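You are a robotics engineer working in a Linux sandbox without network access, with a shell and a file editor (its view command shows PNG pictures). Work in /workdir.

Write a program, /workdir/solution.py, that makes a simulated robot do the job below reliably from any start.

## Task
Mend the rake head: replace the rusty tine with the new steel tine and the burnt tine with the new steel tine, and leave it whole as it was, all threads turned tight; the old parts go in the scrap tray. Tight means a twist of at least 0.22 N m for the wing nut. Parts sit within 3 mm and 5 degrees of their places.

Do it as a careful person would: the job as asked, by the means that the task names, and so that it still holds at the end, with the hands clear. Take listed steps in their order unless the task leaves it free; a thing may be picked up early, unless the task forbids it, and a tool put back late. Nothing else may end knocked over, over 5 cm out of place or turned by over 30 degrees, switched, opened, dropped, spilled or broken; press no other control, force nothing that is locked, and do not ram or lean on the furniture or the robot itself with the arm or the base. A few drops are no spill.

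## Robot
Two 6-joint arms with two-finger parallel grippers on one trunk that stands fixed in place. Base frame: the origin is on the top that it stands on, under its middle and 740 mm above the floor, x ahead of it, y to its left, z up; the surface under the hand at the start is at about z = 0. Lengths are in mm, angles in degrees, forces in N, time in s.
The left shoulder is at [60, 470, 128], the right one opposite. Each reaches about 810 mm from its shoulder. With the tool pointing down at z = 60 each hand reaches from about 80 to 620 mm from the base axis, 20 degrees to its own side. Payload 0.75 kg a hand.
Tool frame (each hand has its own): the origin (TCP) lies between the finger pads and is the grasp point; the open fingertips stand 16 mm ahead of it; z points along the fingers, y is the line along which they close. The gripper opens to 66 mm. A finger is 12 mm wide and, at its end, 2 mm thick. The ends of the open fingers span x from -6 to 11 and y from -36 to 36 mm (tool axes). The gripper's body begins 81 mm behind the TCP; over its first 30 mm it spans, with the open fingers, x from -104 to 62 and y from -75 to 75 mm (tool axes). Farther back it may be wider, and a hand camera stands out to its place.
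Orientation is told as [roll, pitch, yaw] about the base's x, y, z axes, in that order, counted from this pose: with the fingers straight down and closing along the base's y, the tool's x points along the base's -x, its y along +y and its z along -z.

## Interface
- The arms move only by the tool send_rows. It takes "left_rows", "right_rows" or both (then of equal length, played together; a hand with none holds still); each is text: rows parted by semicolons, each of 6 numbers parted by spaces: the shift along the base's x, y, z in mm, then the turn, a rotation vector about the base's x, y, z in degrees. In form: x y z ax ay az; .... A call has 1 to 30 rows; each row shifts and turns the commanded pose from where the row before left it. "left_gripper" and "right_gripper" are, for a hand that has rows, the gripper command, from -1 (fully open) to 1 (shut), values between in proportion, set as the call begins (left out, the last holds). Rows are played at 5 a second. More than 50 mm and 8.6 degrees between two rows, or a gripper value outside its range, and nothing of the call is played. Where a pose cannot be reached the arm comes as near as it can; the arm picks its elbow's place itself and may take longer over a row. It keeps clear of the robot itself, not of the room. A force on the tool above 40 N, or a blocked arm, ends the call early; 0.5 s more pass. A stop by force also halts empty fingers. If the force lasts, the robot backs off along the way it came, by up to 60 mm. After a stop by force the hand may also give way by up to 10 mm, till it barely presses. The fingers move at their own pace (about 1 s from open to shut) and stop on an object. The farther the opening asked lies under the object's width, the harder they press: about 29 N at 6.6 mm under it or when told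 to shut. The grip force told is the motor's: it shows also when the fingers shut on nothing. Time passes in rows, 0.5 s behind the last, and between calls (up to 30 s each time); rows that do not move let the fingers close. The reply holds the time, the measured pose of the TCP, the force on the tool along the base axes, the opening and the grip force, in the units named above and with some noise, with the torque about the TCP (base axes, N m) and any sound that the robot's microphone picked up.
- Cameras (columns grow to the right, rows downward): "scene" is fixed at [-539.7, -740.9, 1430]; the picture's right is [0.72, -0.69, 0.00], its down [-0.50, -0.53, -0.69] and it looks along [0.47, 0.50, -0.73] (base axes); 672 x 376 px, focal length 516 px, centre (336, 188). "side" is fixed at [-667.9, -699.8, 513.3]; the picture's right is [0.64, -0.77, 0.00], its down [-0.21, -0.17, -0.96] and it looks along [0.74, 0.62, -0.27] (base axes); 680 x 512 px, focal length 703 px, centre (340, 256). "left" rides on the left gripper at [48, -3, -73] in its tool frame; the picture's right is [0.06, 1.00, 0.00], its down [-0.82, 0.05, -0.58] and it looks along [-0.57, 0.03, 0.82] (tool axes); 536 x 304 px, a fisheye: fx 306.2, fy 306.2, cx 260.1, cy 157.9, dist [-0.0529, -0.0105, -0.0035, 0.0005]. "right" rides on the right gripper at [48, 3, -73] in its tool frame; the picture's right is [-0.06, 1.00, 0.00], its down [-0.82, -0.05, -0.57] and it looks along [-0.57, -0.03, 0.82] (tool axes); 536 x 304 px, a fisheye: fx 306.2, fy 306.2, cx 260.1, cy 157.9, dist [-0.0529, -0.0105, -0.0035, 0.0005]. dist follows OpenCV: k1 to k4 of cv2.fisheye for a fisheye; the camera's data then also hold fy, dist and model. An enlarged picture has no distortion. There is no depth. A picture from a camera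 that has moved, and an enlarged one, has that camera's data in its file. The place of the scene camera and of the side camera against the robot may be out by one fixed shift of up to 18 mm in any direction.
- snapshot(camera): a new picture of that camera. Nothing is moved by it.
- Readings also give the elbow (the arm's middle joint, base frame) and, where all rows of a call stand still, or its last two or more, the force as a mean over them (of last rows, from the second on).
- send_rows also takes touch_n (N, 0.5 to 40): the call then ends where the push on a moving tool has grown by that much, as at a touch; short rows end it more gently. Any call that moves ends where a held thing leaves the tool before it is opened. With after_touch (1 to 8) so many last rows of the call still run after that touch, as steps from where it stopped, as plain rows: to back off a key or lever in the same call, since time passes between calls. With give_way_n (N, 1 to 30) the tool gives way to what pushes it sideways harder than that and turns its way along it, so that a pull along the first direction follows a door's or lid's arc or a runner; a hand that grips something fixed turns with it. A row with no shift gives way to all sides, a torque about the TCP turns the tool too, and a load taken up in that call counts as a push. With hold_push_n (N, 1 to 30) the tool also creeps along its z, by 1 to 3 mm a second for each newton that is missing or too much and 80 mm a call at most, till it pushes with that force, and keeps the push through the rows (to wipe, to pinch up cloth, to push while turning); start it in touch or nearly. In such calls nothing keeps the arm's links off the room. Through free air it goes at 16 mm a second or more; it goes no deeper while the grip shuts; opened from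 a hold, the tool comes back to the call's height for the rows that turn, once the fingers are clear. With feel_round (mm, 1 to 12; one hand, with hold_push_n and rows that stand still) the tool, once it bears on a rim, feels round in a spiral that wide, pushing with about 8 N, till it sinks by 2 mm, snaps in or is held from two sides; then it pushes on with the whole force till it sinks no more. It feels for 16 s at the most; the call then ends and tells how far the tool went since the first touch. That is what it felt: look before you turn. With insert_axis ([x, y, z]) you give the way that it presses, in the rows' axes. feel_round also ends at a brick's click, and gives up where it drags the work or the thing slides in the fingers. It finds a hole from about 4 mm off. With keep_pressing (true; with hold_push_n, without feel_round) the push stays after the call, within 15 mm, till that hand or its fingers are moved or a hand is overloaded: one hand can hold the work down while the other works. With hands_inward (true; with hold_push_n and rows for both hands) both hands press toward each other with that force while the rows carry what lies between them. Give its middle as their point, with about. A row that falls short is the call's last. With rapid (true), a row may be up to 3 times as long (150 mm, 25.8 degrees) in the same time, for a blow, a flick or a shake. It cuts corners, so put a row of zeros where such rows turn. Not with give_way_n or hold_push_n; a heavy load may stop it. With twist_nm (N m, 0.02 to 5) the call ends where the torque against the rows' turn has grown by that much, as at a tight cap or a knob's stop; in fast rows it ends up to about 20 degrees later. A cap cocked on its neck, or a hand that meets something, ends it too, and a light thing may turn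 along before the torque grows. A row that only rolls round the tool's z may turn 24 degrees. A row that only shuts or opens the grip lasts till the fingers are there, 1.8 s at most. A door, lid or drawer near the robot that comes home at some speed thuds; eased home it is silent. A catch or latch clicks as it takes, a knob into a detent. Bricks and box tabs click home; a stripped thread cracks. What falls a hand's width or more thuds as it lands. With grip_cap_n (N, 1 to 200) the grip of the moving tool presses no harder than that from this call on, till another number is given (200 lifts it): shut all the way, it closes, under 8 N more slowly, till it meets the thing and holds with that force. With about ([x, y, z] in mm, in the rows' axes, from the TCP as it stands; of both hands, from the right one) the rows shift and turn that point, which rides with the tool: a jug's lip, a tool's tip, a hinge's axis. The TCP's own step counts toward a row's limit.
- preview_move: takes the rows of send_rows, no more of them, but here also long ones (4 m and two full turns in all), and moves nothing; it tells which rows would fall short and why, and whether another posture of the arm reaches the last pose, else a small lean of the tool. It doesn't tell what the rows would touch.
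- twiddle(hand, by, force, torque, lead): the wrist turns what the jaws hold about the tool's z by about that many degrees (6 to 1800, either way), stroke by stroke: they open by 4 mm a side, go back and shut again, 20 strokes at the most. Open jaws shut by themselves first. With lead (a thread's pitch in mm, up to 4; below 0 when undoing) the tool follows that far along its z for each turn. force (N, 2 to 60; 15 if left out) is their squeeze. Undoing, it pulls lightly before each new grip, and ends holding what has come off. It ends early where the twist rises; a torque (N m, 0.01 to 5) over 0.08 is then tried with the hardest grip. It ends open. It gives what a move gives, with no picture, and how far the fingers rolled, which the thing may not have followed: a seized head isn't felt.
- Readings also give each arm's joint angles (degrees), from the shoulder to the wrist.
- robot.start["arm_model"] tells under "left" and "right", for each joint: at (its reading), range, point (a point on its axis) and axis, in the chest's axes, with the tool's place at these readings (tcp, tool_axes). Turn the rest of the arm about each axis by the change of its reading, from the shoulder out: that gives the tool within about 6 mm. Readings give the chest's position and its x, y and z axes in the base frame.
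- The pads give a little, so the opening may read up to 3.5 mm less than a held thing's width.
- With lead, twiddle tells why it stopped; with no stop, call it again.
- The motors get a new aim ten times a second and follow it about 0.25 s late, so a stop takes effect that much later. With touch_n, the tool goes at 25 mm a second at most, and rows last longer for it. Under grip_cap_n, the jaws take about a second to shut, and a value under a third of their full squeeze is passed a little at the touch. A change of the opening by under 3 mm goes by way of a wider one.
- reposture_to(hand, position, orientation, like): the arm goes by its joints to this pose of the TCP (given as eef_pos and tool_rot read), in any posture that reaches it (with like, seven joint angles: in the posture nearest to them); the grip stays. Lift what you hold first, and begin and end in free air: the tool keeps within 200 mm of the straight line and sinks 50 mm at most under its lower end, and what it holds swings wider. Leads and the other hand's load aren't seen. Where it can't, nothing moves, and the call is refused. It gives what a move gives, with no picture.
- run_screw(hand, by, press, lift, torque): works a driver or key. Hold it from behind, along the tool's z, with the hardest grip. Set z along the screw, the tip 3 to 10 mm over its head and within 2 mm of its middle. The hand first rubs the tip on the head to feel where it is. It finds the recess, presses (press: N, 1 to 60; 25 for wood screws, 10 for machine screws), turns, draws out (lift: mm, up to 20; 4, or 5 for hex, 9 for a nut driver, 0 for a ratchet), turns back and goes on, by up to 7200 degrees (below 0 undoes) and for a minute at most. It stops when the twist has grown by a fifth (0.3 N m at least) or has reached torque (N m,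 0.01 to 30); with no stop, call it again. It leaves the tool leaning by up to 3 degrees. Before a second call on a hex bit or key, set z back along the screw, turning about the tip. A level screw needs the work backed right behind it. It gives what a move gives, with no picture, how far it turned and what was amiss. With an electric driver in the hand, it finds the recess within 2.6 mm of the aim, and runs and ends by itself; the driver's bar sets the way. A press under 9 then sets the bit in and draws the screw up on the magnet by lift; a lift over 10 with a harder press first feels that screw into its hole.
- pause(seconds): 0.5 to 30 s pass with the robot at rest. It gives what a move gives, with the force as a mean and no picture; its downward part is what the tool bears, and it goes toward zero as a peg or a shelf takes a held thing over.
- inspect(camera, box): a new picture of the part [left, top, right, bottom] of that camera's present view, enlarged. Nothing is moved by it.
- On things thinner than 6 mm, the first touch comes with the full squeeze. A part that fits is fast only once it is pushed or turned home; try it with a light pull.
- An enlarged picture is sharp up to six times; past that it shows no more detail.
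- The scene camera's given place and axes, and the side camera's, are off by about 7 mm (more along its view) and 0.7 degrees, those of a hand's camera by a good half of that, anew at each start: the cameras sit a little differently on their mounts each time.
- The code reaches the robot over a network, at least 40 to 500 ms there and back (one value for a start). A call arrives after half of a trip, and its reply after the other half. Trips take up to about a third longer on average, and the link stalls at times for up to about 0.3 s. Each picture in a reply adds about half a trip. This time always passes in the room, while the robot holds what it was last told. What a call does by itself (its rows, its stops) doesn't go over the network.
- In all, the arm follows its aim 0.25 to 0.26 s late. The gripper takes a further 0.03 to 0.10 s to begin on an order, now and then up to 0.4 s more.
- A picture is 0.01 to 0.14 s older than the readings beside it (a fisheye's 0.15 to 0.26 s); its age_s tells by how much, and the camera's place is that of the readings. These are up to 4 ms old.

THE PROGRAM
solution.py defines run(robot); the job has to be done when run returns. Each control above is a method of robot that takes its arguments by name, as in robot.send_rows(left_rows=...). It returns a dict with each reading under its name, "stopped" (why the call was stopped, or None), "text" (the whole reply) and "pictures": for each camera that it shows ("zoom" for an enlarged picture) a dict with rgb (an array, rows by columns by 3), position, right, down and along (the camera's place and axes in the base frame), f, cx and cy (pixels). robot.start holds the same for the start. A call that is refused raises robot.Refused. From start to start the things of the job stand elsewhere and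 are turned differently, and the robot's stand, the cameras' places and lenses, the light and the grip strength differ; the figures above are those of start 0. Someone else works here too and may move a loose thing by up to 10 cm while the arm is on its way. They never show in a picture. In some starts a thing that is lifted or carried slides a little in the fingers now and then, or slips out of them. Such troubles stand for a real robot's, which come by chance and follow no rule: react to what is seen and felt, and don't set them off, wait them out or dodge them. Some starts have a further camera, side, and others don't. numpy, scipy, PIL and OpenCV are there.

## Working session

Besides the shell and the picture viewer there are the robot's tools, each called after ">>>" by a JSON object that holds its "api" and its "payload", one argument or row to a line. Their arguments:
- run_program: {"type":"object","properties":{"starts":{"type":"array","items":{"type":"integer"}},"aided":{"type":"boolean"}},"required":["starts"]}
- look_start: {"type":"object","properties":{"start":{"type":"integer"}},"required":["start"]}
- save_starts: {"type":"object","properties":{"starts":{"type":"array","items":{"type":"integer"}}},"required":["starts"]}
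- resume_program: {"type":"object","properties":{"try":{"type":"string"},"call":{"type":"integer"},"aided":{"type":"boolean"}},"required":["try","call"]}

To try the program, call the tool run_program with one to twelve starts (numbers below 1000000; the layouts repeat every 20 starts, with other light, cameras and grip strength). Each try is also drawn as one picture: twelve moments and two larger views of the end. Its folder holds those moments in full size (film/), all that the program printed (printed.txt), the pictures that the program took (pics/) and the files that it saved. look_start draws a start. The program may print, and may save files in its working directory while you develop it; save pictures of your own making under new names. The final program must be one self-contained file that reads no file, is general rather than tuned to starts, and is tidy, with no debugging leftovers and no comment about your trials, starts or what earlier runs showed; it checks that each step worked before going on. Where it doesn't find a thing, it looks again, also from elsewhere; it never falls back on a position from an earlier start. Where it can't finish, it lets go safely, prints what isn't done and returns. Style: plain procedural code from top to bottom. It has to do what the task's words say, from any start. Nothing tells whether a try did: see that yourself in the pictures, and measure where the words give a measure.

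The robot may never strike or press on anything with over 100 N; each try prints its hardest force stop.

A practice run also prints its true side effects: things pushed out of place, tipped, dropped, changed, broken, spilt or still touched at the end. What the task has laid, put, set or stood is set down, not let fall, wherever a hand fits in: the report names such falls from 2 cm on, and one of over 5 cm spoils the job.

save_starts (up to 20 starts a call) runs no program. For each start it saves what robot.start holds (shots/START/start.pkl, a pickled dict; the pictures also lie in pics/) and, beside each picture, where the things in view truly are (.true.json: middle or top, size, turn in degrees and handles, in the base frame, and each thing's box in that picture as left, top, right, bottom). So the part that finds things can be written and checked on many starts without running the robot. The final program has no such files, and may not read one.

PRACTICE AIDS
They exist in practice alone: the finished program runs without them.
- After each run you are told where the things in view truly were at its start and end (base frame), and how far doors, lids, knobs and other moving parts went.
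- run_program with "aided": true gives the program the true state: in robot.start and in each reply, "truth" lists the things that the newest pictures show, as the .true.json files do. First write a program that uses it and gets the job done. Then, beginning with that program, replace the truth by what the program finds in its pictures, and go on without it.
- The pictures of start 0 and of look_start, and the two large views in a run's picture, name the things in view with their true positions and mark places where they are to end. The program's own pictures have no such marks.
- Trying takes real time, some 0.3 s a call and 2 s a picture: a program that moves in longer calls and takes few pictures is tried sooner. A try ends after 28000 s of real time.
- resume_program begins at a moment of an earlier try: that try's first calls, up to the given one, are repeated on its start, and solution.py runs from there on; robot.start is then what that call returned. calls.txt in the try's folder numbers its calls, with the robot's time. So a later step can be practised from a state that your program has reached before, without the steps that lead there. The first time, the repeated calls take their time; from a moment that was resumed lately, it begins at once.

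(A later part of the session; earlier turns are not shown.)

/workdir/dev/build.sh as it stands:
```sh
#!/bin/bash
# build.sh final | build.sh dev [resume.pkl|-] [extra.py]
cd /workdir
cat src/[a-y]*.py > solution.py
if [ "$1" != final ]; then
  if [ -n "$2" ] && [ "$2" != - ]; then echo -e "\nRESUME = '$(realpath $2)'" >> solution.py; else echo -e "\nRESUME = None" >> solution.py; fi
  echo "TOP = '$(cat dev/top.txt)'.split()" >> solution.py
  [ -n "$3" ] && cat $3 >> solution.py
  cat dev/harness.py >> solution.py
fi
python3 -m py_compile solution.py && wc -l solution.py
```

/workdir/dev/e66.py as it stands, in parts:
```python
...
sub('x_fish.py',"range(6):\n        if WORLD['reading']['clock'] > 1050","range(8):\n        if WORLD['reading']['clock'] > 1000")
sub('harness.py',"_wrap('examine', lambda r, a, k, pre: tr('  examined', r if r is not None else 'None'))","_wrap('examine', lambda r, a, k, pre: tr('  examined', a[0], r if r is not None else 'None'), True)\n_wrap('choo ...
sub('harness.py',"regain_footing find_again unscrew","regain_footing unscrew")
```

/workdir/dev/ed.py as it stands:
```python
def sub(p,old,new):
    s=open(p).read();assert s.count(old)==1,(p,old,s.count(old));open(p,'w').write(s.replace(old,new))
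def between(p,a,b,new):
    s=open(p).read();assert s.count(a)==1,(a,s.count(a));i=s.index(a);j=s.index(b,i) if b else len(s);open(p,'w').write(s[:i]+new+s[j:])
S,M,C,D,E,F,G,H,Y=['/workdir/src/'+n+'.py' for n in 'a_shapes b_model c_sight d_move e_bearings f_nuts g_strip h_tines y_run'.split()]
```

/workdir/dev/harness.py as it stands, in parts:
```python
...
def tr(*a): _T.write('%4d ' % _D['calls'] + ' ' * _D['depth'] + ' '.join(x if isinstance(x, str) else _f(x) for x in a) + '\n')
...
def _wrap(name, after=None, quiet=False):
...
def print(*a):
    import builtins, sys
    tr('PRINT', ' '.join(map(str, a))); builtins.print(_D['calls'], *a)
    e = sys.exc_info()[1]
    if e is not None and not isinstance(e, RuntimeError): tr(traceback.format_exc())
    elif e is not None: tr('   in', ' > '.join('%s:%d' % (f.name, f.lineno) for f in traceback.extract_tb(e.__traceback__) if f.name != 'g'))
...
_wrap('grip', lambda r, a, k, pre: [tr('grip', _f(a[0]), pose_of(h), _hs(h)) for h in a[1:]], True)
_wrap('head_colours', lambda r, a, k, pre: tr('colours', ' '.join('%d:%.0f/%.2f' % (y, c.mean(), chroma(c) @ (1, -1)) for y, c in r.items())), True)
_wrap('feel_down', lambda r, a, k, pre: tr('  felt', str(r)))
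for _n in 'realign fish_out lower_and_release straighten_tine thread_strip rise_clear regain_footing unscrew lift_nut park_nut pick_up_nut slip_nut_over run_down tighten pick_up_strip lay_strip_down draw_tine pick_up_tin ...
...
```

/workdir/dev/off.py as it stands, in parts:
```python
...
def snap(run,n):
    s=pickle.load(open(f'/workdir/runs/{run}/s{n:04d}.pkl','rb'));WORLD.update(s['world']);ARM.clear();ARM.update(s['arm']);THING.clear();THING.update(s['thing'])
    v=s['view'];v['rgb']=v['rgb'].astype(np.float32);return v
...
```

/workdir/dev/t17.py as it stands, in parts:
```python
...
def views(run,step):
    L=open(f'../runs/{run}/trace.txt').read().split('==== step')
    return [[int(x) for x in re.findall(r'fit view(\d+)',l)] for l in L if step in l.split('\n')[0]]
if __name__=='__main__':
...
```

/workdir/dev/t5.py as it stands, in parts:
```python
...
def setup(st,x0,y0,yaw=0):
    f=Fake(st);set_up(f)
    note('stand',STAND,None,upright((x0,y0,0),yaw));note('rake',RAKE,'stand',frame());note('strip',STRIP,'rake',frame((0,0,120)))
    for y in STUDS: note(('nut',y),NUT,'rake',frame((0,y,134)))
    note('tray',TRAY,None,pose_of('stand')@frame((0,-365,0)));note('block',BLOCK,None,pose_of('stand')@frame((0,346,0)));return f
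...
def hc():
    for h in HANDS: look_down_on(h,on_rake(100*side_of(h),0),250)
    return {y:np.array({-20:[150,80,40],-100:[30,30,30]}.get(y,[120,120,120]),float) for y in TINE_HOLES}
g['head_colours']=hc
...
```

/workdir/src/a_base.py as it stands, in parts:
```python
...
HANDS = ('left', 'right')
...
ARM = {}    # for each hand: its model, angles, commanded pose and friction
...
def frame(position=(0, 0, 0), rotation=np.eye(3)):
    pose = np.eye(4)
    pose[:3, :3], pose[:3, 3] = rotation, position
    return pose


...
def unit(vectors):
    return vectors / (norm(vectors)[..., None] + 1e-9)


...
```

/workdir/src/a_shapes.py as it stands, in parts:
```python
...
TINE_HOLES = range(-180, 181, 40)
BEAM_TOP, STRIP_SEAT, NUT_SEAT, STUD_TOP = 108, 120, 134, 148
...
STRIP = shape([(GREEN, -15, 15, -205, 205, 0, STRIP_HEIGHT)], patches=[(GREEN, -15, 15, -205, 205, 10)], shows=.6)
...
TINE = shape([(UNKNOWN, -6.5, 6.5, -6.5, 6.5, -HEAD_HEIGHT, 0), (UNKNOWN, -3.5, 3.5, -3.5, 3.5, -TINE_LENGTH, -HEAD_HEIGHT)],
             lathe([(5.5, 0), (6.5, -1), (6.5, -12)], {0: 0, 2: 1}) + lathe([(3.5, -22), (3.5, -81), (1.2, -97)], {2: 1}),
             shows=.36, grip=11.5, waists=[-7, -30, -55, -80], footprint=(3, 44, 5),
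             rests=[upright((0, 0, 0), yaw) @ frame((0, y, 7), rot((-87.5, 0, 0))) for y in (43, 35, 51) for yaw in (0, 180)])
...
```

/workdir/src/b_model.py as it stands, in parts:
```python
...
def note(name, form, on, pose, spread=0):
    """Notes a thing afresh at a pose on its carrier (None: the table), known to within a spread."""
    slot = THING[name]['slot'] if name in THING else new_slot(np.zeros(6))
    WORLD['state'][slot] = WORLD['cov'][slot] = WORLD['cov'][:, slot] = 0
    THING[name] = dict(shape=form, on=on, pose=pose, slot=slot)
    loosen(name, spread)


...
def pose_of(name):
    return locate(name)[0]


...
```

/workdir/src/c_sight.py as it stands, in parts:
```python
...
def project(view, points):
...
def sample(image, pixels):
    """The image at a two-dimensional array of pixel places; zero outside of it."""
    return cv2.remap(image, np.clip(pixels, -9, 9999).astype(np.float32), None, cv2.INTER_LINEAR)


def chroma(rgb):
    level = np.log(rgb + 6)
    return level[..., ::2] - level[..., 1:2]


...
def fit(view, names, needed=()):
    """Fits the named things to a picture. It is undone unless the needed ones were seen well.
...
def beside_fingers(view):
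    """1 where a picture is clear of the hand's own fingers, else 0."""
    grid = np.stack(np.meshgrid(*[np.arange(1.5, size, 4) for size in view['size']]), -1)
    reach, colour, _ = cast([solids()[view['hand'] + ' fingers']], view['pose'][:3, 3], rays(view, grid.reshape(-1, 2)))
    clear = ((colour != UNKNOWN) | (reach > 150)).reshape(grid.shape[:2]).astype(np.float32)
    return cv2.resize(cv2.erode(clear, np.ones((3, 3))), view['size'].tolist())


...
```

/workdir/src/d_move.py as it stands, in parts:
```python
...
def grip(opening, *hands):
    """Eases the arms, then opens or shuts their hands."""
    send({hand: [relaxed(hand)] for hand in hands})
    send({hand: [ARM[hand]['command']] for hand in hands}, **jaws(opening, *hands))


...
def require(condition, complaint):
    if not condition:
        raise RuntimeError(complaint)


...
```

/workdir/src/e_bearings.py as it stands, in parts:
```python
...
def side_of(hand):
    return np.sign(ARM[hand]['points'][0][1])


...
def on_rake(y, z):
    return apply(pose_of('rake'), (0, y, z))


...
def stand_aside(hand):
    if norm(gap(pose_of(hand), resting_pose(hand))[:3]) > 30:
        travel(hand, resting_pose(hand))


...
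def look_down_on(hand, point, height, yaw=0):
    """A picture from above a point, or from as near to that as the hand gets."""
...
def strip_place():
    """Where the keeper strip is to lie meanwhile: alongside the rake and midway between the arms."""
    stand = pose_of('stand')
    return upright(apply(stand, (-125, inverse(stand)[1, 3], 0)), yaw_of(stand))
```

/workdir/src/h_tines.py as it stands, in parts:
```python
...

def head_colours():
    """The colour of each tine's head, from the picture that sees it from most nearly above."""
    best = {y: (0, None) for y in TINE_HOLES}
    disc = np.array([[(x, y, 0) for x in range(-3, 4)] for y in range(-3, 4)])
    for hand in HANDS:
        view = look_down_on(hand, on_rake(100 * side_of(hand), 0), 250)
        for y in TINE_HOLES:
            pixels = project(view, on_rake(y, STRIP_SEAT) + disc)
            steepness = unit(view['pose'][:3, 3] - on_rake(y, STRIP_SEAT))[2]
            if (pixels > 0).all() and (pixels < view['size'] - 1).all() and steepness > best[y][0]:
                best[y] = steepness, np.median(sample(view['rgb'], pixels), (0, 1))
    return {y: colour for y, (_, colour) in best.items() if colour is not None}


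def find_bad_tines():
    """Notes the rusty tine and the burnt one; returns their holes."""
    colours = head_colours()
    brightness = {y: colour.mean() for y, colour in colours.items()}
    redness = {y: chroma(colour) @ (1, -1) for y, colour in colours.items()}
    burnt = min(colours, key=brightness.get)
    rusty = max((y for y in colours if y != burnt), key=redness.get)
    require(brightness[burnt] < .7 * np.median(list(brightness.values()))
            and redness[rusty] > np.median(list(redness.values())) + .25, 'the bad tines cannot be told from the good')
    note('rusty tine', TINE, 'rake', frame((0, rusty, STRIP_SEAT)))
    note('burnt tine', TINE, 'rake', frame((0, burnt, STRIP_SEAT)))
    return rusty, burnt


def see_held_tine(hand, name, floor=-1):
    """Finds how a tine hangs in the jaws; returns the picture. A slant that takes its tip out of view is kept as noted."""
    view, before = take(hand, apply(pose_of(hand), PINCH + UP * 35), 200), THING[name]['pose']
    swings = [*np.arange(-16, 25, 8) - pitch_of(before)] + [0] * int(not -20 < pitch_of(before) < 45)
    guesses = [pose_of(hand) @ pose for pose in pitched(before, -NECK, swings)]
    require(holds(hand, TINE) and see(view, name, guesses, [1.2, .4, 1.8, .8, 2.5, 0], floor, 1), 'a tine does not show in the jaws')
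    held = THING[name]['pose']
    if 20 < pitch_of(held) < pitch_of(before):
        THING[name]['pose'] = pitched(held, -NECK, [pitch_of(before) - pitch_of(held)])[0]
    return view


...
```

View /workdir/pics/a.png

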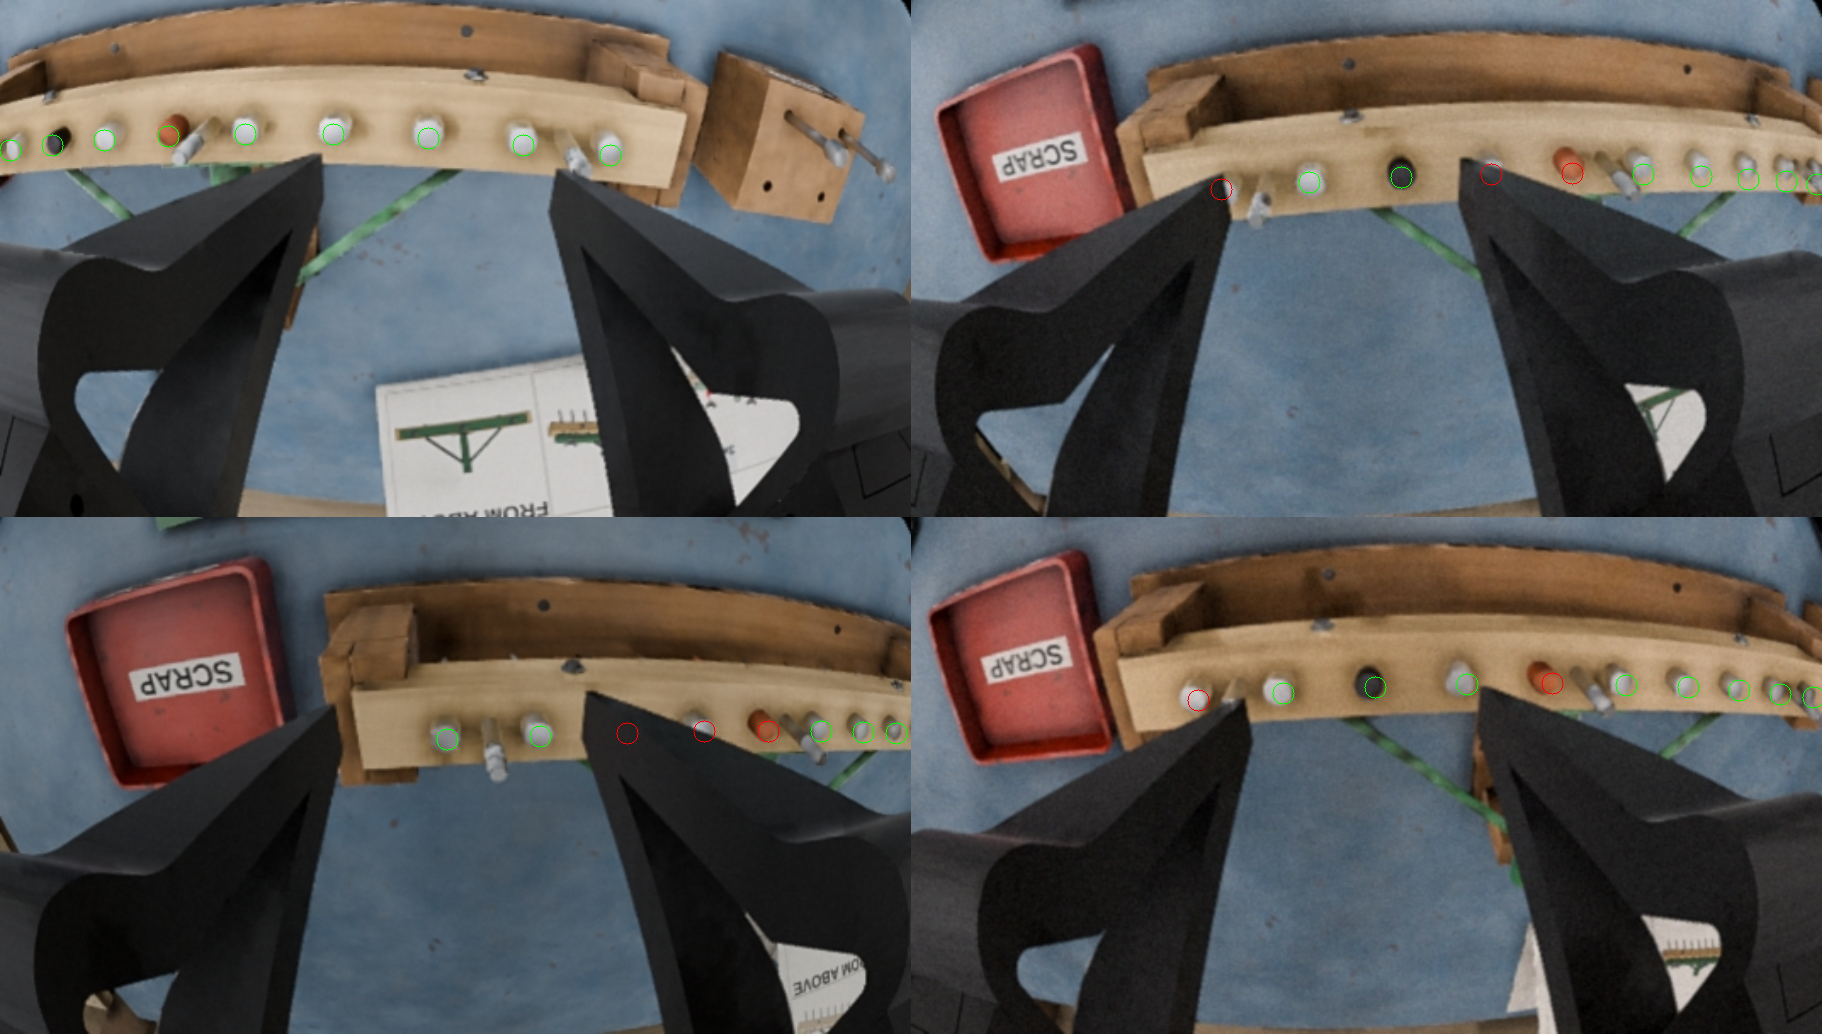

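```bash
cd /workdir/dev; python3 - <<'EOF'
from ed import *
between(H,"def head_colours(","def see_held_tine(",'''def head_colours():
    """Takes picture after picture; once all heads have shown clear of the fingers, yields each one's colour in its steepest view."""
    steepest, colours = dict.fromkeys(TINE_HOLES, .65), {}
    disc = np.array([[(x, y, 0) for x in range(-3, 4)] for y in range(-3, 4)])
    for across in (100, 170, 20, 135, 60):
        for hand in HANDS:
            view = look_down_on(hand, on_rake(across * side_of(hand), 0) + (20, 0, 0), 250)
            clear = beside_fingers(view)
            for y in TINE_HOLES:
                pixels = project(view, on_rake(y, STRIP_SEAT) + disc)
                steepness = unit(view['pose'][:3, 3] - on_rake(y, STRIP_SEAT))[2]
                if sample(clear, pixels).min() > .5 and steepness > steepest[y]:
                    steepest[y], colours[y] = steepness, np.median(sample(view['rgb'], pixels), (0, 1))
            if len(colours) == len(TINE_HOLES):
                yield np.array([colours[y] for y in TINE_HOLES])


def find_bad_tines():
    """Notes the one rusty tine and the one burnt tine; returns their holes."""
    for colours in head_colours():
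        brightness, redness = colours.mean(1), chroma(colours) @ (1, -1)
        red = redness > np.median(redness) + .5
        dark = ~red & (brightness < .55 * np.median(brightness))
        if red.sum() == dark.sum() == 1:
            rusty, burnt = TINE_HOLES[red.argmax()], TINE_HOLES[dark.argmax()]
            note('rusty tine', TINE, 'rake', frame((0, rusty, STRIP_SEAT)))
            note('burnt tine', TINE, 'rake', frame((0, burnt, STRIP_SEAT)))
            return rusty, burnt
    require(False, 'the bad tines cannot be told from the good')


''')
sub('harness.py',"""_wrap('head_colours', lambda r, a, k, pre: tr('colours', ' '.join('%d:%.0f/%.2f' % (y, c.mean(), chroma(c) @ (1, -1)) for y, c in r.items())), True)
""","""_hc = head_colours
def head_colours():
    for r in _hc(): tr('colours', ' '.join('%d:%.0f/%.2f' % (y, c.mean(), chroma(c) @ (1, -1)) for y, c in zip(TINE_HOLES, r))); yield r
""")
sub('t5.py',"""    return {y:np.array({-20:[150,80,40],-100:[30,30,30]}.get(y,[120,120,120]),float) for y in TINE_HOLES}""","""    yield np.array([{-20:[150,80,40],-100:[30,30,30]}.get(y,[120,120,120]) for y in TINE_HOLES],float)""")
EOF
cat > t70.py <<'EOF'
# geometry: how many views until all heads are clear; and old pictures: colours of clear heads
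from off import *
import off,re,os
g=off.__dict__
for f in sorted(glob.glob('/workdir/runs/0*/trace.txt')):
    t=open(f).read()
    if 'colours' not in t: continue
    run=f.split('/')[-2];ns=[int(x) for x in re.findall(r'fit view(\d+)',t[:t.index('colours')])[-2:]]
    if not all(os.path.exists(f'/workdir/runs/{run}/s{n:04d}.pkl') for n in ns): continue
    out=[]
    disc = np.array([[(x, y, 0) for x in range(-3, 4)] for y in range(-3, 4)])
    try:
      for n in ns:
        v=snap(run,n);fit(v,['stand','rake',v['hand']+' fingers']);cl=beside_fingers(v);s=''
        for y in TINE_HOLES:
            px=project(v,on_rake(y,120)+disc);st=unit(v['pose'][:3,3]-on_rake(y,120))[2]
            c=np.median(sample(v['rgb'],px),(0,1))
            s+=' %3.0f/%5.2f'%(c.mean(),chroma(c)@(1,-1)) if sample(cl,px).min()>.5 and st>.65 else '     -    '
        print(run[:3],run[9:].ljust(3),v['hand'][0],s)
    except Exception as e: print(run,repr(e))
EOF
python3 t70.py
cat > t71.py <<'EOF'
import sys
from off import *
import off
hc0=off.head_colours
import t5
g=off.__dict__
def fv(h,*a,**k):
    v=dict(ARM[h]['lens'],hand=h,good=True,share={'block':1},pose=pose_of(h+' camera'),rgb=np.zeros((304,536,3),np.float32));N.append((h[0],pose_of(h)[:2,3].round().tolist()));return v
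g['look']=fv
for st,x0,y0 in [(0,310,100),(4,310,0),(5,260,100),(6,260,50),(7,310,150),(11,260,0),(14,260,150)]:
    f=t5.setup(st,x0,y0);N=[]
    for h in HANDS: stand_aside(h)
    grip(46,*HANDS);note('strip',STRIP,None,strip_place())
    r=next(hc0(),None);print(x0,y0,r is not None,N)
EOF
python3 t71.py
```

```text
014 40  l      -         -      79/-0.11 207/-0.05 127/ 0.84 202/-0.06 204/-0.05 199/-0.05 199/-0.06 181/-0.06
014 40  r  159/-0.06 172/-0.05  47/-0.05 185/-0.04 130/ 0.70 159/-0.05 163/-0.03     -         -         -    
014 47  l      -         -      57/-0.13 175/-0.10  92/ 1.00 176/-0.12 165/-0.12 145/-0.12 170/-0.13 166/-0.12
014 47  r  183/-0.08 180/-0.09  52/-0.11 185/-0.08 114/ 1.00 187/-0.08     -         -         -         -    
014 51  l      -         -      22/ 0.53 128/ 0.46  96/ 0.98 178/ 0.06 188/ 0.02 183/ 0.04 178/ 0.02 179/ 0.02
014 51  r  199/-0.04 195/-0.05  57/-0.06 189/-0.05 115/ 0.93 203/-0.05 195/-0.05 194/-0.04     -         -    
016 106 l      -         -      18/ 0.46 106/ 0.40  62/ 0.88 158/ 0.02 138/-0.06 166/-0.10 158/-0.11 161/-0.11
016 106 r  183/-0.01 168/-0.03  51/-0.01 193/-0.01 121/ 0.89 185/-0.01 173/-0.01 182/ 0.00     -         -    
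016 80  l      -         -      13/ 0.34 103/ 0.33  72/ 0.90 160/-0.05 150/-0.05 158/-0.06 151/-0.06 153/-0.06
016 80  r      -     164/-0.14  42/-0.14     -         -         -     193/-0.11     -         -         -    
016 84  l      -         -      39/-0.03 155/-0.01 100/ 0.85 147/-0.02 138/-0.02 149/-0.01 145/-0.02 144/-0.01
016 84  r  184/-0.06 178/-0.07  57/-0.09 174/-0.06 111/ 0.89 184/-0.06 173/-0.06 161/-0.05     -         -    
016 87  l      -         -      48/-0.13 176/-0.06  92/ 0.96 162/-0.11 139/-0.12 158/-0.11 161/-0.10 149/-0.12
016 87  r  138/-0.05 127/-0.03     -         -      78/ 1.13 144/-0.05     -         -         -         -    
017 100 l      -         -      68/-0.02 192/-0.03  98/ 1.07 178/-0.04 182/-0.03 163/-0.03 163/-0.03 168/-0.03
017 100 r  169/-0.04 158/-0.04  32/ 0.01     -      74/ 1.22 155/-0.03 145/-0.02     -         -         -    
017 104 l      -         -      50/ 0.01 170/ 0.02  86/ 1.18 177/ 0.01 160/ 0.01 168/ 0.01 173/ 0.00 173/ 0.00
017 104 r  146/-0.01 145/-0.01  45/ 0.03 158/-0.01  74/ 1.23 146/-0.00 148/-0.01 127/ 0.03 145/ 0.01     -    
017 107 l      -         -      63/-0.08 172/-0.07  98/ 0.85 156/-0.09 161/-0.08 159/-0.09 166/-0.08 160/-0.08
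017 107 r  209/-0.01 201/-0.02     -         -         -     166/ 0.00     -         -         -         -    
017 114 l      -         -      49/-0.06 203/-0.03  94/ 1.05 181/-0.04 177/-0.04 169/-0.04 167/-0.05 155/-0.04
017 114 r  163/-0.09 160/-0.10     -         -      92/ 0.97 153/-0.08 136/-0.06     -         -         -    
018 120 l      -         -      68/ 0.00 195/-0.02 108/ 1.01     -     184/-0.03 178/-0.03 179/-0.03     -    
018 120 r      -     199/-0.04  52/ 0.02     -         -     193/-0.04 200/-0.01     -         -         -    
018 124 l      -         -      46/-0.05 183/-0.10  92/ 0.93 175/-0.12 170/-0.11 163/-0.10 161/-0.12 159/-0.10
018 124 r      -     173/-0.02  53/-0.05     -     101/ 0.97 172/-0.01 160/-0.01 156/-0.01     -         -    
018 127 l      -         -      87/-0.08 215/-0.10 132/ 0.79 212/-0.12 202/-0.11 182/-0.12 177/-0.13 188/-0.11
018 127 r  130/-0.01 153/-0.03     -         -         -     143/-0.03     -         -         -         -    
018 131 l      -         -      60/-0.01 189/-0.03 124/ 0.74 184/-0.05 191/-0.04 179/-0.05 168/-0.06 164/-0.05
018 131 r  180/-0.07 174/-0.09  57/-0.11 188/-0.08 127/ 0.76 183/-0.06 179/-0.07 180/-0.06     -         -    
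019 140 l      -     103/ 0.31  23/ 0.35 148/ 0.05  72/ 1.10 159/-0.07     -     157/-0.09 164/-0.07     -    
019 140 r      -     146/-0.01  39/ 0.02     -         -         -     139/-0.00 149/ 0.01     -         -    
019 145 l      -         -      46/ 0.04 167/ 0.02 113/ 0.81 177/-0.05 188/-0.04 192/-0.06 182/-0.06 200/-0.05
019 145 r  181/-0.07 168/-0.08  53/-0.11 188/-0.06 110/ 0.87 173/-0.08 185/-0.05 180/-0.06     -         -    
019 146 l      -         -      42/-0.13 161/-0.08  81/ 0.97 154/-0.10 161/-0.09 146/-0.11 142/-0.11 128/-0.13
019 146 r  188/-0.07 168/-0.10  45/-0.15 182/-0.08 106/ 0.92 170/-0.09 172/-0.09 159/-0.08 155/-0.10     -    
019 147 l      -         -      42/ 0.00 141/-0.03  85/ 0.96 144/-0.04 147/-0.03 143/-0.04 138/-0.04 136/-0.03
019 147 r  189/-0.04 198/-0.04     -         -     112/ 0.92 162/-0.04     -         -         -         -    
025 202 l      -         -      76/-0.03 208/-0.03 114/ 0.97 201/-0.03 198/-0.03 192/-0.03 194/-0.03 182/-0.03
025 202 r      -     181/-0.02  54/ 0.01     -         -     165/ 0.00 175/-0.01 159/ 0.01     -         -    
025 206 l      -         -      26/ 0.31 105/ 0.32  69/ 0.97 154/-0.02 150/-0.04 141/-0.03 141/-0.05 147/-0.05
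025 206 r  167/-0.10 149/-0.10  37/-0.07 157/-0.09  88/ 1.04 151/-0.09 158/-0.09 147/-0.08     -         -    
025 214 l      -     173/-0.11  46/-0.16 176/-0.12  97/ 0.92 162/-0.13 169/-0.12 161/-0.13 166/-0.13 158/-0.13
025 214 r  166/-0.36 163/-0.36  48/-0.39     -     100/ 0.70 165/-0.35 177/-0.34     -         -         -    
025 217 l      -         -      54/-0.02 182/-0.07 103/ 0.92 181/-0.07 167/-0.06 176/-0.07 167/-0.07 145/-0.06
025 217 r      -     179/ 0.02  54/ 0.02     -         -     169/ 0.02 167/ 0.04 149/ 0.06     -         -    
310 100 True [('l', [299.0, 202.0]), ('r', [300.0, -41.0])]
310 0 True [('l', [299.0, 101.0]), ('r', [300.0, -101.0])]
260 100 True [('l', [259.0, 202.0]), ('r', [259.0, -21.0])]
260 50 True [('l', [259.0, 142.0]), ('r', [259.0, -61.0])]
310 150 True [('l', [299.0, 261.0]), ('r', [260.0, -21.0])]
260 0 True [('l', [259.0, 101.0]), ('r', [260.0, -100.0])]
260 150 True [('l', [259.0, 261.0]), ('r', [220.0, -1.0])]
```

```bash
cd /workdir/dev; python3 - <<'EOF'
from ed import *
sub(H,"dict.fromkeys(TINE_HOLES, .65)","dict.fromkeys(TINE_HOLES, .75)")
sub(H,"np.median(redness) + .5","np.median(redness) + .6")
sub(H,"for across in (100, 170, 20, 135, 60):","for across in (100, 20, 170, 60, 135):")
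EOF
python3 t71.py; cd ..; for r in 206 214 217; do echo == $r; grep -E "====|PRINT|STOP|   in |END|SOUND" runs/025_start$r/trace.txt | cut -c1-150; done
```

```text
310 100 True [('l', [299.0, 202.0]), ('r', [300.0, -41.0])]
310 0 True [('l', [299.0, 101.0]), ('r', [300.0, -101.0])]
260 100 True [('l', [259.0, 202.0]), ('r', [259.0, -21.0])]
260 50 True [('l', [259.0, 142.0]), ('r', [259.0, -61.0])]
310 150 True [('l', [299.0, 261.0]), ('r', [260.0, -21.0]), ('l', [300.0, 180.0])]
260 0 True [('l', [259.0, 101.0]), ('r', [260.0, -100.0])]
260 150 True [('l', [259.0, 261.0]), ('r', [220.0, -1.0]), ('l', [260.0, 160.0])]
== 206
   2 ==== step 1 survey clock 2 real 2
   8 ==== step 2 take_nut_off -160 clock 20 real 48
  83 ==== step 3 take_nut_off 0 clock 189 real 295
 164 ==== step 4 take_nut_off 160 clock 376 real 573
 244 ==== step 5 take_strip_off clock 556 real 835
 273 ==== step 6 find_bad_tines clock 617 real 938
 279 ==== step 7 scrap_tine rusty tine -20 22 clock 637 real 960
 309 ==== step 8 fit_tine left first new tine -20 clock 721 real 1092
 339 ==== step 9 scrap_tine burnt tine -100 -22 clock 802 real 1242
 364 ==== step 10 fit_tine left second new tine -100 clock 875 real 1367
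 394 ==== step 11 put_strip_on clock 950 real 1480
 439 ==== step 12 put_nut_on -160 clock 1037 real 1659
 530     STOP stopped in row 9 (right hand): the torque grew by the amount asked; the commanded pose is now the measured one
 543     STOP stopped in row 3 (right hand): the torque grew by the amount asked; the commanded pose is now the measured one
 549 ==== step 13 put_nut_on 0 clock 1290 real 2025
 645     STOP stopped in row 24 (left hand): the torque grew by the amount asked; the commanded pose is now the measured one
 652 ==== step 14 put_nut_on 160 clock 1523 real 2442
 738     STOP stopped in row 17 (left hand): the torque grew by the amount asked; the commanded pose is now the measured one
 746 ==== step 15 empty_hands clock 1724 real 2817
 752 ==== step 16 withdraw clock 1734 real 2824
 755 PRINT The rake head is mended.
 755 END real 2830
== 214
   2 ==== step 1 survey clock 2 real 2
   8 ==== step 2 take_nut_off -160 clock 33 real 69
  89 ==== step 3 take_nut_off 0 clock 225 real 338
 174 ==== step 4 take_nut_off 160 clock 432 real 621
 259 ==== step 5 take_strip_off clock 638 real 902
 288 ==== step 6 find_bad_tines clock 703 real 1007
 294 ==== step 7 scrap_tine rusty tine -20 22 clock 726 real 1032
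 319 ==== step 8 fit_tine left first new tine -20 clock 803 real 1163
 343 ==== step 9 scrap_tine burnt tine -100 -22 clock 870 real 1290
 368 ==== step 10 fit_tine left second new tine -100 clock 948 real 1408
 399 ==== step 11 put_strip_on clock 1024 real 1520
 449 ==== step 12 put_nut_on -160 clock 1129 real 1713
 540     STOP stopped in row 5 (right hand): the torque grew by the amount asked; the commanded pose is now the measured one
 553 ==== step 13 put_nut_on 0 clock 1377 real 2092
 637     STOP stopped in row 19 (left hand): the torque grew by the amount asked; the commanded pose is now the measured one
 646 ==== step 14 put_nut_on 160 clock 1625 real 2572
 728     STOP stopped in row 17 (left hand): the torque grew by the amount asked; the commanded pose is now the measured one
 743 ==== step 15 empty_hands clock 1853 real 2984
 749 ==== step 16 withdraw clock 1868 real 2995
 752 PRINT The rake head is mended.
 752 END real 3001
== 217
   2 ==== step 1 survey clock 2 real 2
   8 ==== step 2 take_nut_off -160 clock 27 real 57
  90 ==== step 3 take_nut_off 0 clock 198 real 305
 167 ==== step 4 take_nut_off 160 clock 374 real 575
 243 ==== step 5 take_strip_off clock 539 real 824
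 268 ==== step 6 find_bad_tines clock 590 real 913
 274 ==== step 7 scrap_tine rusty tine -20 22 clock 610 real 935
 292  PRINT trouble: the scrap tray is not where it was
 292     in attempt:2260 > scrap_tine:2164 > require:1035
 311 ==== step 8 fit_tine left first new tine -20 clock 712 real 1106
 335 ==== step 9 scrap_tine burnt tine -100 -22 clock 775 real 1226
 367 ==== step 10 fit_tine left second new tine -100 clock 856 real 1360
 395 ==== step 11 put_strip_on clock 925 real 1462
 445 ==== step 12 put_nut_on -160 clock 1023 real 1659
 544     STOP stopped in row 6 (right hand): the torque grew by the amount asked; the commanded pose is now the measured one
 555 ==== step 13 put_nut_on 0 clock 1257 real 2016
 646     STOP stopped in row 21 (left hand): the torque grew by the amount asked; the commanded pose is now the measured one
 660 ==== step 14 put_nut_on 160 clock 1489 real 2481
 737     STOP stopped in row 17 (left hand): the torque grew by the amount asked; the commanded pose is now the measured one
 757     STOP stopped in row 4 (left hand): the torque grew by the amount asked; the commanded pose is now the measured one
 771 ==== step 15 empty_hands clock 1718 real 2952
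 777 ==== step 16 withdraw clock 1727 real 2958
 780 PRINT The rake head is mended.
 780 END real 2960
```

```bash
cd /workdir; for r in 202 206 214 217; do echo == $r; awk '/ tighten /{p=1} p{print} /tight (True|False)/{p=0}' runs/025_start$r/trace.txt | awk '/roll/{for(i=1;i<=NF;i++) if($i ~ /^Tz/) printf "%s ", $i} /tight (True|False)/{print $0} / tighten /{printf "idle %s: ", $4}'; grep -E "spot.* NONE" runs/025_start$r/trace.txt | cut -c1-150; done
```

```text
== 202
idle 0.10: Tz0.35 Tz0.36 Tz0.39 Tz0.43  615     tight True
idle 0.10: Tz0.38 Tz0.36 Tz0.43 Tz0.53  721     tight True
idle 0.10: Tz0.23 Tz0.29 Tz0.30 Tz0.30 Tz0.33 Tz0.33 Tz0.34 Tz0.43 Tz0.39  828     tight True
== 206
idle 0.14:  530     tight False
idle 0.14: Tz0.47 Tz0.53  545     tight True
idle 0.11: Tz0.36 Tz0.40 Tz0.46  648     tight True
idle 0.12: Tz0.35 Tz0.42 Tz0.41 Tz0.45  742     tight True
== 214
idle 0.11: Tz0.28 Tz0.26 Tz0.31 Tz0.29 Tz0.33 Tz0.28 Tz0.37 Tz0.41 Tz0.43  549     tight True
idle 0.15: Tz0.44 Tz0.44 Tz0.43 Tz0.46 Tz0.48  642     tight True
idle 0.11: Tz0.31 Tz0.35 Tz0.37 Tz0.35 Tz0.36 Tz0.41 Tz0.33 Tz0.36 Tz0.37 Tz0.43 Tz0.42  739     tight True
 326    spot view326 TINE NONE 0.34 of 1 <233.5 468.3 127.0 y-1.0 t9.0> shift [ 0.29 -0.24  0.  ] [1.17 2.55 0.  ]
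== 217
idle 0.14: Tz0.32 Tz0.39 Tz0.38 Tz0.44 Tz0.42 Tz0.46 Tz0.46  551     tight True
idle 0.14: Tz0.29 Tz0.31 Tz0.40 Tz0.34 Tz0.41 Tz0.39 Tz0.40 Tz0.39 Tz0.44 Tz0.46  656     tight True
idle 0.16: Tz0.32 Tz0.32 Tz0.34 Tz0.39 Tz0.39 Tz0.38 Tz0.36 Tz0.40 Tz0.37 Tz0.37 Tz0.38 Tz0.39 Tz0.43 Tz0.42 Tz0.35  752     tight False
idle 0.16: Tz0.37 Tz0.41 Tz0.41 Tz0.41 Tz0.40 Tz0.41 Tz0.41 Tz0.44 Tz0.47 Tz0.49  767     tight True
```

```bash
cd /workdir; sed -n '/==== step 7/,/==== step 8/p' runs/025_start217/trace.txt | grep -E "share_in|search|spot|PRINT|held" | cut -c1-170; echo; sed -n '/==== step 9/,/==== step 10/p' runs/025_start217/trace.txt | sed -n '/lay_tine_down/,$p' | cut -c1-190; grep -h "share_in view[0-9]* 4" runs/025_*/trace.txt runs/018_*/trace.txt | awk '{printf "%s ", $NF}'
```

```text
 276   search tray <272.0 -264.0 0.0 y-0.0 t0.0>
 278   spot view278 TINE FOUND 0.54 of 1 <262.4 82.6 120.1 y0.3 t0.0> shift [0.29 0.37 0.  ] [0. 0. 0.]
 282   spot view282 TINE FOUND 0.56 of 1 <262.5 81.7 120.0 y0.4 t0.0> shift [-0.19 -1.5  -0.  ] [0. 0. 0.]
 289   spot view289 TINE FOUND 0.76 of 6 <191.5 83.2 213.3 y90.8 t0.9> shift [ 0.66 -0.05 -0.87] [-0.2  3.7 -0. ]
 289    held [ 1.29 -0.05  7.92] [ 0.2  19.7  -0.03] pitch 19.7
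 292   spot view292 TINE FOUND 0.66 of 6 <294.8 -282.2 149.9 y90.2 t20.3> shift [-0.21 -0.03 -0.17] [ 0.08 -4.03  0.  ]
 292    held [ 1.2  -0.08  8.13] [ 0.12 19.97 -0.03] pitch 20.0
 292  share_in view291 4 0.83
 292  PRINT trouble: the scrap tray is not where it was
 299   search tray <268.0 -264.0 0.0 y-0.0 t0.0>
 300   spot view300 TINE FOUND 0.67 of 6 <198.3 -258.9 284.1 y0.4 t19.8> shift [ 0.63  0.15 -0.49] [-0.16  3.9  -0.  ]
 300    held [1.06 0.07 8.67] [ 0.28 19.9  -0.04] pitch 19.9
 303   spot view303 TINE FOUND 0.65 of 6 <288.2 -283.4 147.5 y89.9 t20.2> shift [-0.27 -0.03 -0.09] [ 0.07 -3.99  0.  ]
 303    held [1.01 0.04 8.78] [ 0.2  20.01 -0.04] pitch 20.0
 303  share_in view302 4 0.92
 311  share_in view311 4 1.00
 311   spot view311 TINE FOUND 0.66 of 1 <293.4 -220.3 8.5 y90.7 t84.7> shift [ 2.36 -1.9  -1.5 ] [-0.69 -2.78 -0.  ]

 359  lay_tine_down right burnt tine <250.0 -264.0 4.0 y90.0 t0.0>
 359   move r<250.3 -311.3 118.0 y90.0 t0.0> free=True
 360    = off [-2.35  1.16 -0.77 -0.26 -0.03  0.48] F[ 0.  -0.6  3.2] Tz0.12 w11.4
 360   move r<250.3 -311.3 103.7 y90.0 t0.0> speed=3
 361    = off [-0.44  1.03  1.78  0.04 -0.42  0.23] F[-1.4  0.8  8.7] Tz-0.05 w11.4
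 361   move r<250.3 -294.1 102.8 y90.0 t0.0> r<250.3 -277.6 98.0 y90.0 t0.0> r<250.3 -262.3 90.2 y90.0 t0.0> r<250.3 -248.7 79.7 y90.0 t0.0> r<250.3 -237.3 66.8 y90.0 t0.0> r<250.3 -228.5 52
 362    = off [-1.23  0.66  0.73  0.17  0.36 -0.09] F[ 0.2 -1.5 12.8] Tz0.06 w11.4
 364   grip 28 <250.7 -218.5 19.9 y89.7 t0.4> F[2.3 0.2 0.6] Tz0.16 w28.5
 364   move r<250.7 -218.5 79.9 y89.7 t0.4> speed=12
 365    = off [-2.05 -0.74 -0.4   0.31  0.23 -0.26] F[ 1.  -0.8 -4.3] Tz0.04 w28.5
 365   travel right <220.0 -260.0 200.0 y-0.0 t0.0>
 366    = off [ 0.29 -1.09  0.93  0.02 -0.31 -0.22] F[ 0.8 -0.3 -4.5] Tz0.14 w28.5
 367   fit view367 True [-0.74 -0.19  0.93  0.21  0.05 -0.08] stand 0.98 rake 1.00 right fingers 0.79
 367  share_in view367 4 0.95
 367   spot view367 TINE FOUND 0.73 of 1 <247.1 -217.0 9.0 y89.6 t88.0> shift [1.98 1.56 1.42] [ 0.39  0.51 -0.  ]
 367 ==== step 10 fit_tine left second new tine -100 clock 856 real 1360
0.89 0.89 0.93 0.89 1.00 0.97 0.91 0.96 0.97 0.92 0.94 0.91 0.83 0.92 1.00 0.94 0.95 0.87 0.90 1.00 0.96 1.00 1.00 0.95 0.95 0.84 0.95 0.94 0.94 1.00 0.98 1.00 0.96 
```

```bash
cd /workdir/dev; OMP_NUM_THREADS=1 python3 t5.py 4 5; cd ..; rm -rf src_bak26; cp -r src src_bak26; dev/build.sh dev
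```

```text
310 150
The rake head is mended.
ok 386 2585 28 [[105.0, -145.0], [105.0, 155.0], [120.0, 245.0]]
2448 solution.py
```

>>> {"api": "run_program", "payload": {
  "starts": [223,227,231,244],
  "aided": false
}}

```text
start 223: the program ran to its end; ended at 1938 s after 804 calls; force stops 0; side effects: none; picture: runs/026_start223/film.png
truly, at the start (base frame, mm): steel tine middle [310.0, 280.0, 72.0], turned -90.0 degrees; steel tine middle [310.0, 240.0, 72.0], turned -90.0 degrees; steel tine middle [310.0, 160.0, 72.0], turned -90.0 degrees; steel tine middle [310.0, 120.0, 72.0], turned -90.0 degrees; steel tine middle [286.0, 474.0, 79.0], turned -90.0 degrees; steel tine middle [310.0, 40.0, 72.0], turned -90.0 degrees; steel tine middle [286.0, 418.0, 79.0], turned -90.0 degrees; steel tine middle [310.0, -40.0, 72.0], turned -90.0 degrees; keeper strip middle [310.0, 100.0, 127.0], turned -90.0 degrees; wing nut middle [310.0, 260.0, 144.0], turned -90.0 degrees; wing nut middle [310.0, 100.0, 144.0], turned -90.0 degrees; wing nut middle [310.0, -60.0, 144.0], turned -90.0 degrees; rusty tine middle [310.0, 80.0, 72.0], turned -90.0 degrees; burnt tine middle [310.0, 0.0, 72.0], turned -90.0 degrees; scrap tray top [310.0, -265.0, 4.0], turned -90.0 degrees; rake beam middle [375.0, 100.0, 114.0], turned -90.0 degrees
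truly, at the end (base frame, mm): steel tine middle [310.0, 281.0, 72.0], turned -89.0 degrees; steel tine middle [310.0, 241.0, 72.0], turned -89.0 degrees; steel tine middle [311.0, 200.0, 72.0], turned -89.0 degrees; steel tine middle [311.0, 161.0, 72.0], turned -90.0 degrees; steel tine middle [310.0, 120.0, 72.0], turned -90.0 degrees; steel tine middle [311.0, 0.0, 71.0], turned -91.0 degrees; steel tine middle [310.0, 41.0, 72.0], turned -90.0 degrees; steel tine middle [311.0, 80.0, 72.0], turned -90.0 degrees; steel tine middle [310.0, -79.0, 72.0], turned -90.0 degrees; keeper strip middle [311.0, 101.0, 127.0], turned -90.0 degrees; wing nut middle [311.0, 261.0, 144.0], turned -61.0 degrees; wing nut middle [310.0, 101.0, 145.0], turned -20.0 degrees; wing nut middle [310.0, -59.0, 144.0], turned -177.0 degrees; rusty tine middle [337.0, -271.0, 9.0], turned -90.0 degrees; burnt tine middle [291.0, -270.0, 9.0], turned -90.0 degrees; scrap tray top [310.0, -265.0, 4.0], turned -90.0 degrees
804 The rake head is mended.

start 227: the program ran to its end; ended at 1824 s after 843 calls; force stops 0; side effects: none; picture: runs/026_start227/film.png
truly, at the start (base frame, mm): steel tine middle [310.0, 250.0, 72.0], turned -90.0 degrees; steel tine middle [310.0, 210.0, 72.0], turned -90.0 degrees; steel tine middle [310.0, 170.0, 72.0], turned -90.0 degrees; steel tine middle [286.0, 524.0, 79.0], turned -90.0 degrees; steel tine middle [310.0, 90.0, 72.0], turned -90.0 degrees; steel tine middle [286.0, 468.0, 79.0], turned -90.0 degrees; steel tine middle [310.0, 10.0, 72.0], turned -90.0 degrees; steel tine middle [310.0, -30.0, 72.0], turned -90.0 degrees; keeper strip middle [310.0, 150.0, 127.0], turned -90.0 degrees; wing nut middle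 [310.0, 310.0, 144.0], turned -90.0 degrees; wing nut middle [310.0, 150.0, 144.0], turned -90.0 degrees; wing nut middle [310.0, -10.0, 144.0], turned -90.0 degrees; rusty tine middle [310.0, 130.0, 72.0], turned -90.0 degrees; burnt tine middle [310.0, 50.0, 72.0], turned -90.0 degrees; scrap tray top [310.0, -215.0, 4.0], turned -90.0 degrees; rake beam middle [375.0, 150.0, 114.0], turned -90.0 degrees
truly, at the end (base frame, mm): steel tine middle [309.0, 251.0, 72.0], turned -90.0 degrees; steel tine middle [309.0, 211.0, 72.0], turned -90.0 degrees; steel tine middle [309.0, 171.0, 72.0], turned -90.0 degrees; steel tine middle [310.0, 50.0, 71.0], turned -90.0 degrees; steel tine middle [310.0, 91.0, 72.0], turned -90.0 degrees; steel tine middle [310.0, 131.0, 72.0], turned -90.0 degrees; steel tine middle [309.0, 11.0, 72.0], turned -90.0 degrees; steel tine middle [310.0, -29.0, 72.0], turned -90.0 degrees; keeper strip middle [310.0, 151.0, 127.0], turned -90.0 degrees; wing nut middle [309.0, 311.0, 145.0], turned 1.0 degrees; wing nut middle [309.0, 151.0, 145.0], turned -4.0 degrees; wing nut middle [309.0, -9.0, 144.0], turned -176.0 degrees; rusty tine middle [338.0, -218.0, 9.0], turned -91.0 degrees; burnt tine middle [291.0, -222.0, 9.0], turned -90.0 degrees; scrap tray top [309.0, -215.0, 4.0], turned -90.0 degrees; rake beam middle [374.0, 151.0, 114.0], turned -90.0 degrees
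482 trouble: a wing nut does not go onto its stud
540 trouble: a wing nut does not go onto its stud
843 The rake head is mended.

start 231: the program ran to its end; ended at 1813 s after 736 calls; force stops 0; side effects: none; picture: runs/026_start231/film.png
truly, at the start (base frame, mm): steel tine middle [260.0, 180.0, 72.0], turned -90.0 degrees; steel tine middle [260.0, 140.0, 72.0], turned -90.0 degrees; steel tine middle [260.0, 100.0, 72.0], turned -90.0 degrees; steel tine middle [260.0, 60.0, 72.0], turned -90.0 degrees; steel tine middle [260.0, 20.0, 72.0], turned -90.0 degrees; steel tine middle [236.0, 374.0, 79.0], turned -90.0 degrees; steel tine middle [260.0, -60.0, 72.0], turned -90.0 degrees; steel tine middle [236.0, 318.0, 79.0], turned -90.0 degrees; steel tine middle [260.0, -140.0, 72.0], turned -90.0 degrees; steel tine middle [260.0, -180.0, 72.0], turned -90.0 degrees; keeper strip middle [260.0, 0.0, 127.0], turned -90.0 degrees; wing nut middle [260.0, 160.0, 144.0], turned -90.0 degrees; wing nut middle [260.0, 0.0, 144.0], turned -90.0 degrees; wing nut middle [260.0, -160.0, 144.0], turned -90.0 degrees; rusty tine middle [260.0, -20.0, 72.0], turned -90.0 degrees; burnt tine middle [260.0, -100.0, 72.0], turned -90.0 degrees
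truly, at the end (base frame, mm): steel tine middle [260.0, 180.0, 72.0], turned -88.0 degrees; steel tine middle [260.0, 140.0, 72.0], turned -88.0 degrees; steel tine middle [260.0, 100.0, 72.0], turned -89.0 degrees; steel tine middle [260.0, 60.0, 72.0], turned -89.0 degrees; steel tine middle [260.0, 20.0, 72.0], turned -89.0 degrees; steel tine middle [260.0, -20.0, 72.0], turned -91.0 degrees; steel tine middle [259.0, -60.0, 71.0], turned -90.0 degrees; steel tine middle [260.0, -100.0, 72.0], turned -90.0 degrees; steel tine middle [259.0, -140.0, 71.0], turned -90.0 degrees; steel tine middle [259.0, -179.0, 71.0], turned -90.0 degrees; keeper strip middle [259.0, 0.0, 127.0], turned -90.0 degrees; wing nut middle [260.0, 160.0, 145.0], turned -22.0 degrees; wing nut middle [259.0, 0.0, 144.0], turned -54.0 degrees; wing nut middle [259.0, -160.0, 144.0], turned -170.0 degrees; rusty tine middle [285.0, -366.0, 9.0], turned -157.0 degrees; burnt tine middle [241.0, -367.0, 9.0], turned -111.0 degrees
736 The rake head is mended.

start 244: the program ran to its end; ended at 2003 s after 870 calls; force stops 0; side effects: none; picture: runs/026_start244/film.png
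truly, at the start (base frame, mm): steel tine middle [310.0, 180.0, 72.0], turned -90.0 degrees; steel tine middle [310.0, 140.0, 72.0], turned -90.0 degrees; steel tine middle [310.0, 100.0, 72.0], turned -90.0 degrees; steel tine middle [310.0, 60.0, 72.0], turned -90.0 degrees; steel tine middle [310.0, 20.0, 72.0], turned -90.0 degrees; steel tine middle [286.0, 374.0, 79.0], turned -90.0 degrees; steel tine middle [310.0, -60.0, 72.0], turned -90.0 degrees; steel tine middle [286.0, 318.0, 79.0], turned -90.0 degrees; steel tine middle [310.0, -140.0, 72.0], turned -90.0 degrees; steel tine middle [310.0, -180.0, 72.0], turned -90.0 degrees; keeper strip middle [310.0, 0.0, 127.0], turned -90.0 degrees; wing nut middle [310.0, 160.0, 144.0], turned -90.0 degrees; wing nut middle [310.0, 0.0, 144.0], turned -90.0 degrees; wing nut middle [310.0, -160.0, 144.0], turned -90.0 degrees; rusty tine middle [310.0, -20.0, 72.0], turned -90.0 degrees; burnt tine middle [310.0, -100.0, 72.0], turned -90.0 degrees
truly, at the end (base frame, mm): steel tine middle [310.0, 181.0, 72.0], turned -90.0 degrees; steel tine middle [310.0, 141.0, 72.0], turned -90.0 degrees; steel tine middle [310.0, 101.0, 72.0], turned -91.0 degrees; steel tine middle [310.0, 61.0, 72.0], turned -91.0 degrees; steel tine middle [310.0, 21.0, 72.0], turned -91.0 degrees; steel tine middle [310.0, -99.0, 71.0], turned -91.0 degrees; steel tine middle [309.0, -59.0, 72.0], turned -90.0 degrees; steel tine middle [309.0, -19.0, 72.0], turned -91.0 degrees; steel tine middle [309.0, -139.0, 72.0], turned -90.0 degrees; steel tine middle [309.0, -179.0, 72.0], turned -90.0 degrees; keeper strip middle [310.0, 1.0, 127.0], turned -90.0 degrees; wing nut middle [310.0, 161.0, 144.0], turned -54.0 degrees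; wing nut middle [310.0, 1.0, 145.0], turned -82.0 degrees; wing nut middle [309.0, -159.0, 144.0], turned -171.0 degrees; rusty tine middle [341.0, -364.0, 9.0], turned -139.0 degrees; burnt tine middle [296.0, -372.0, 9.0], turned -132.0 degrees
729 trouble: a wing nut is not where it was
870 The rake head is mended.
```

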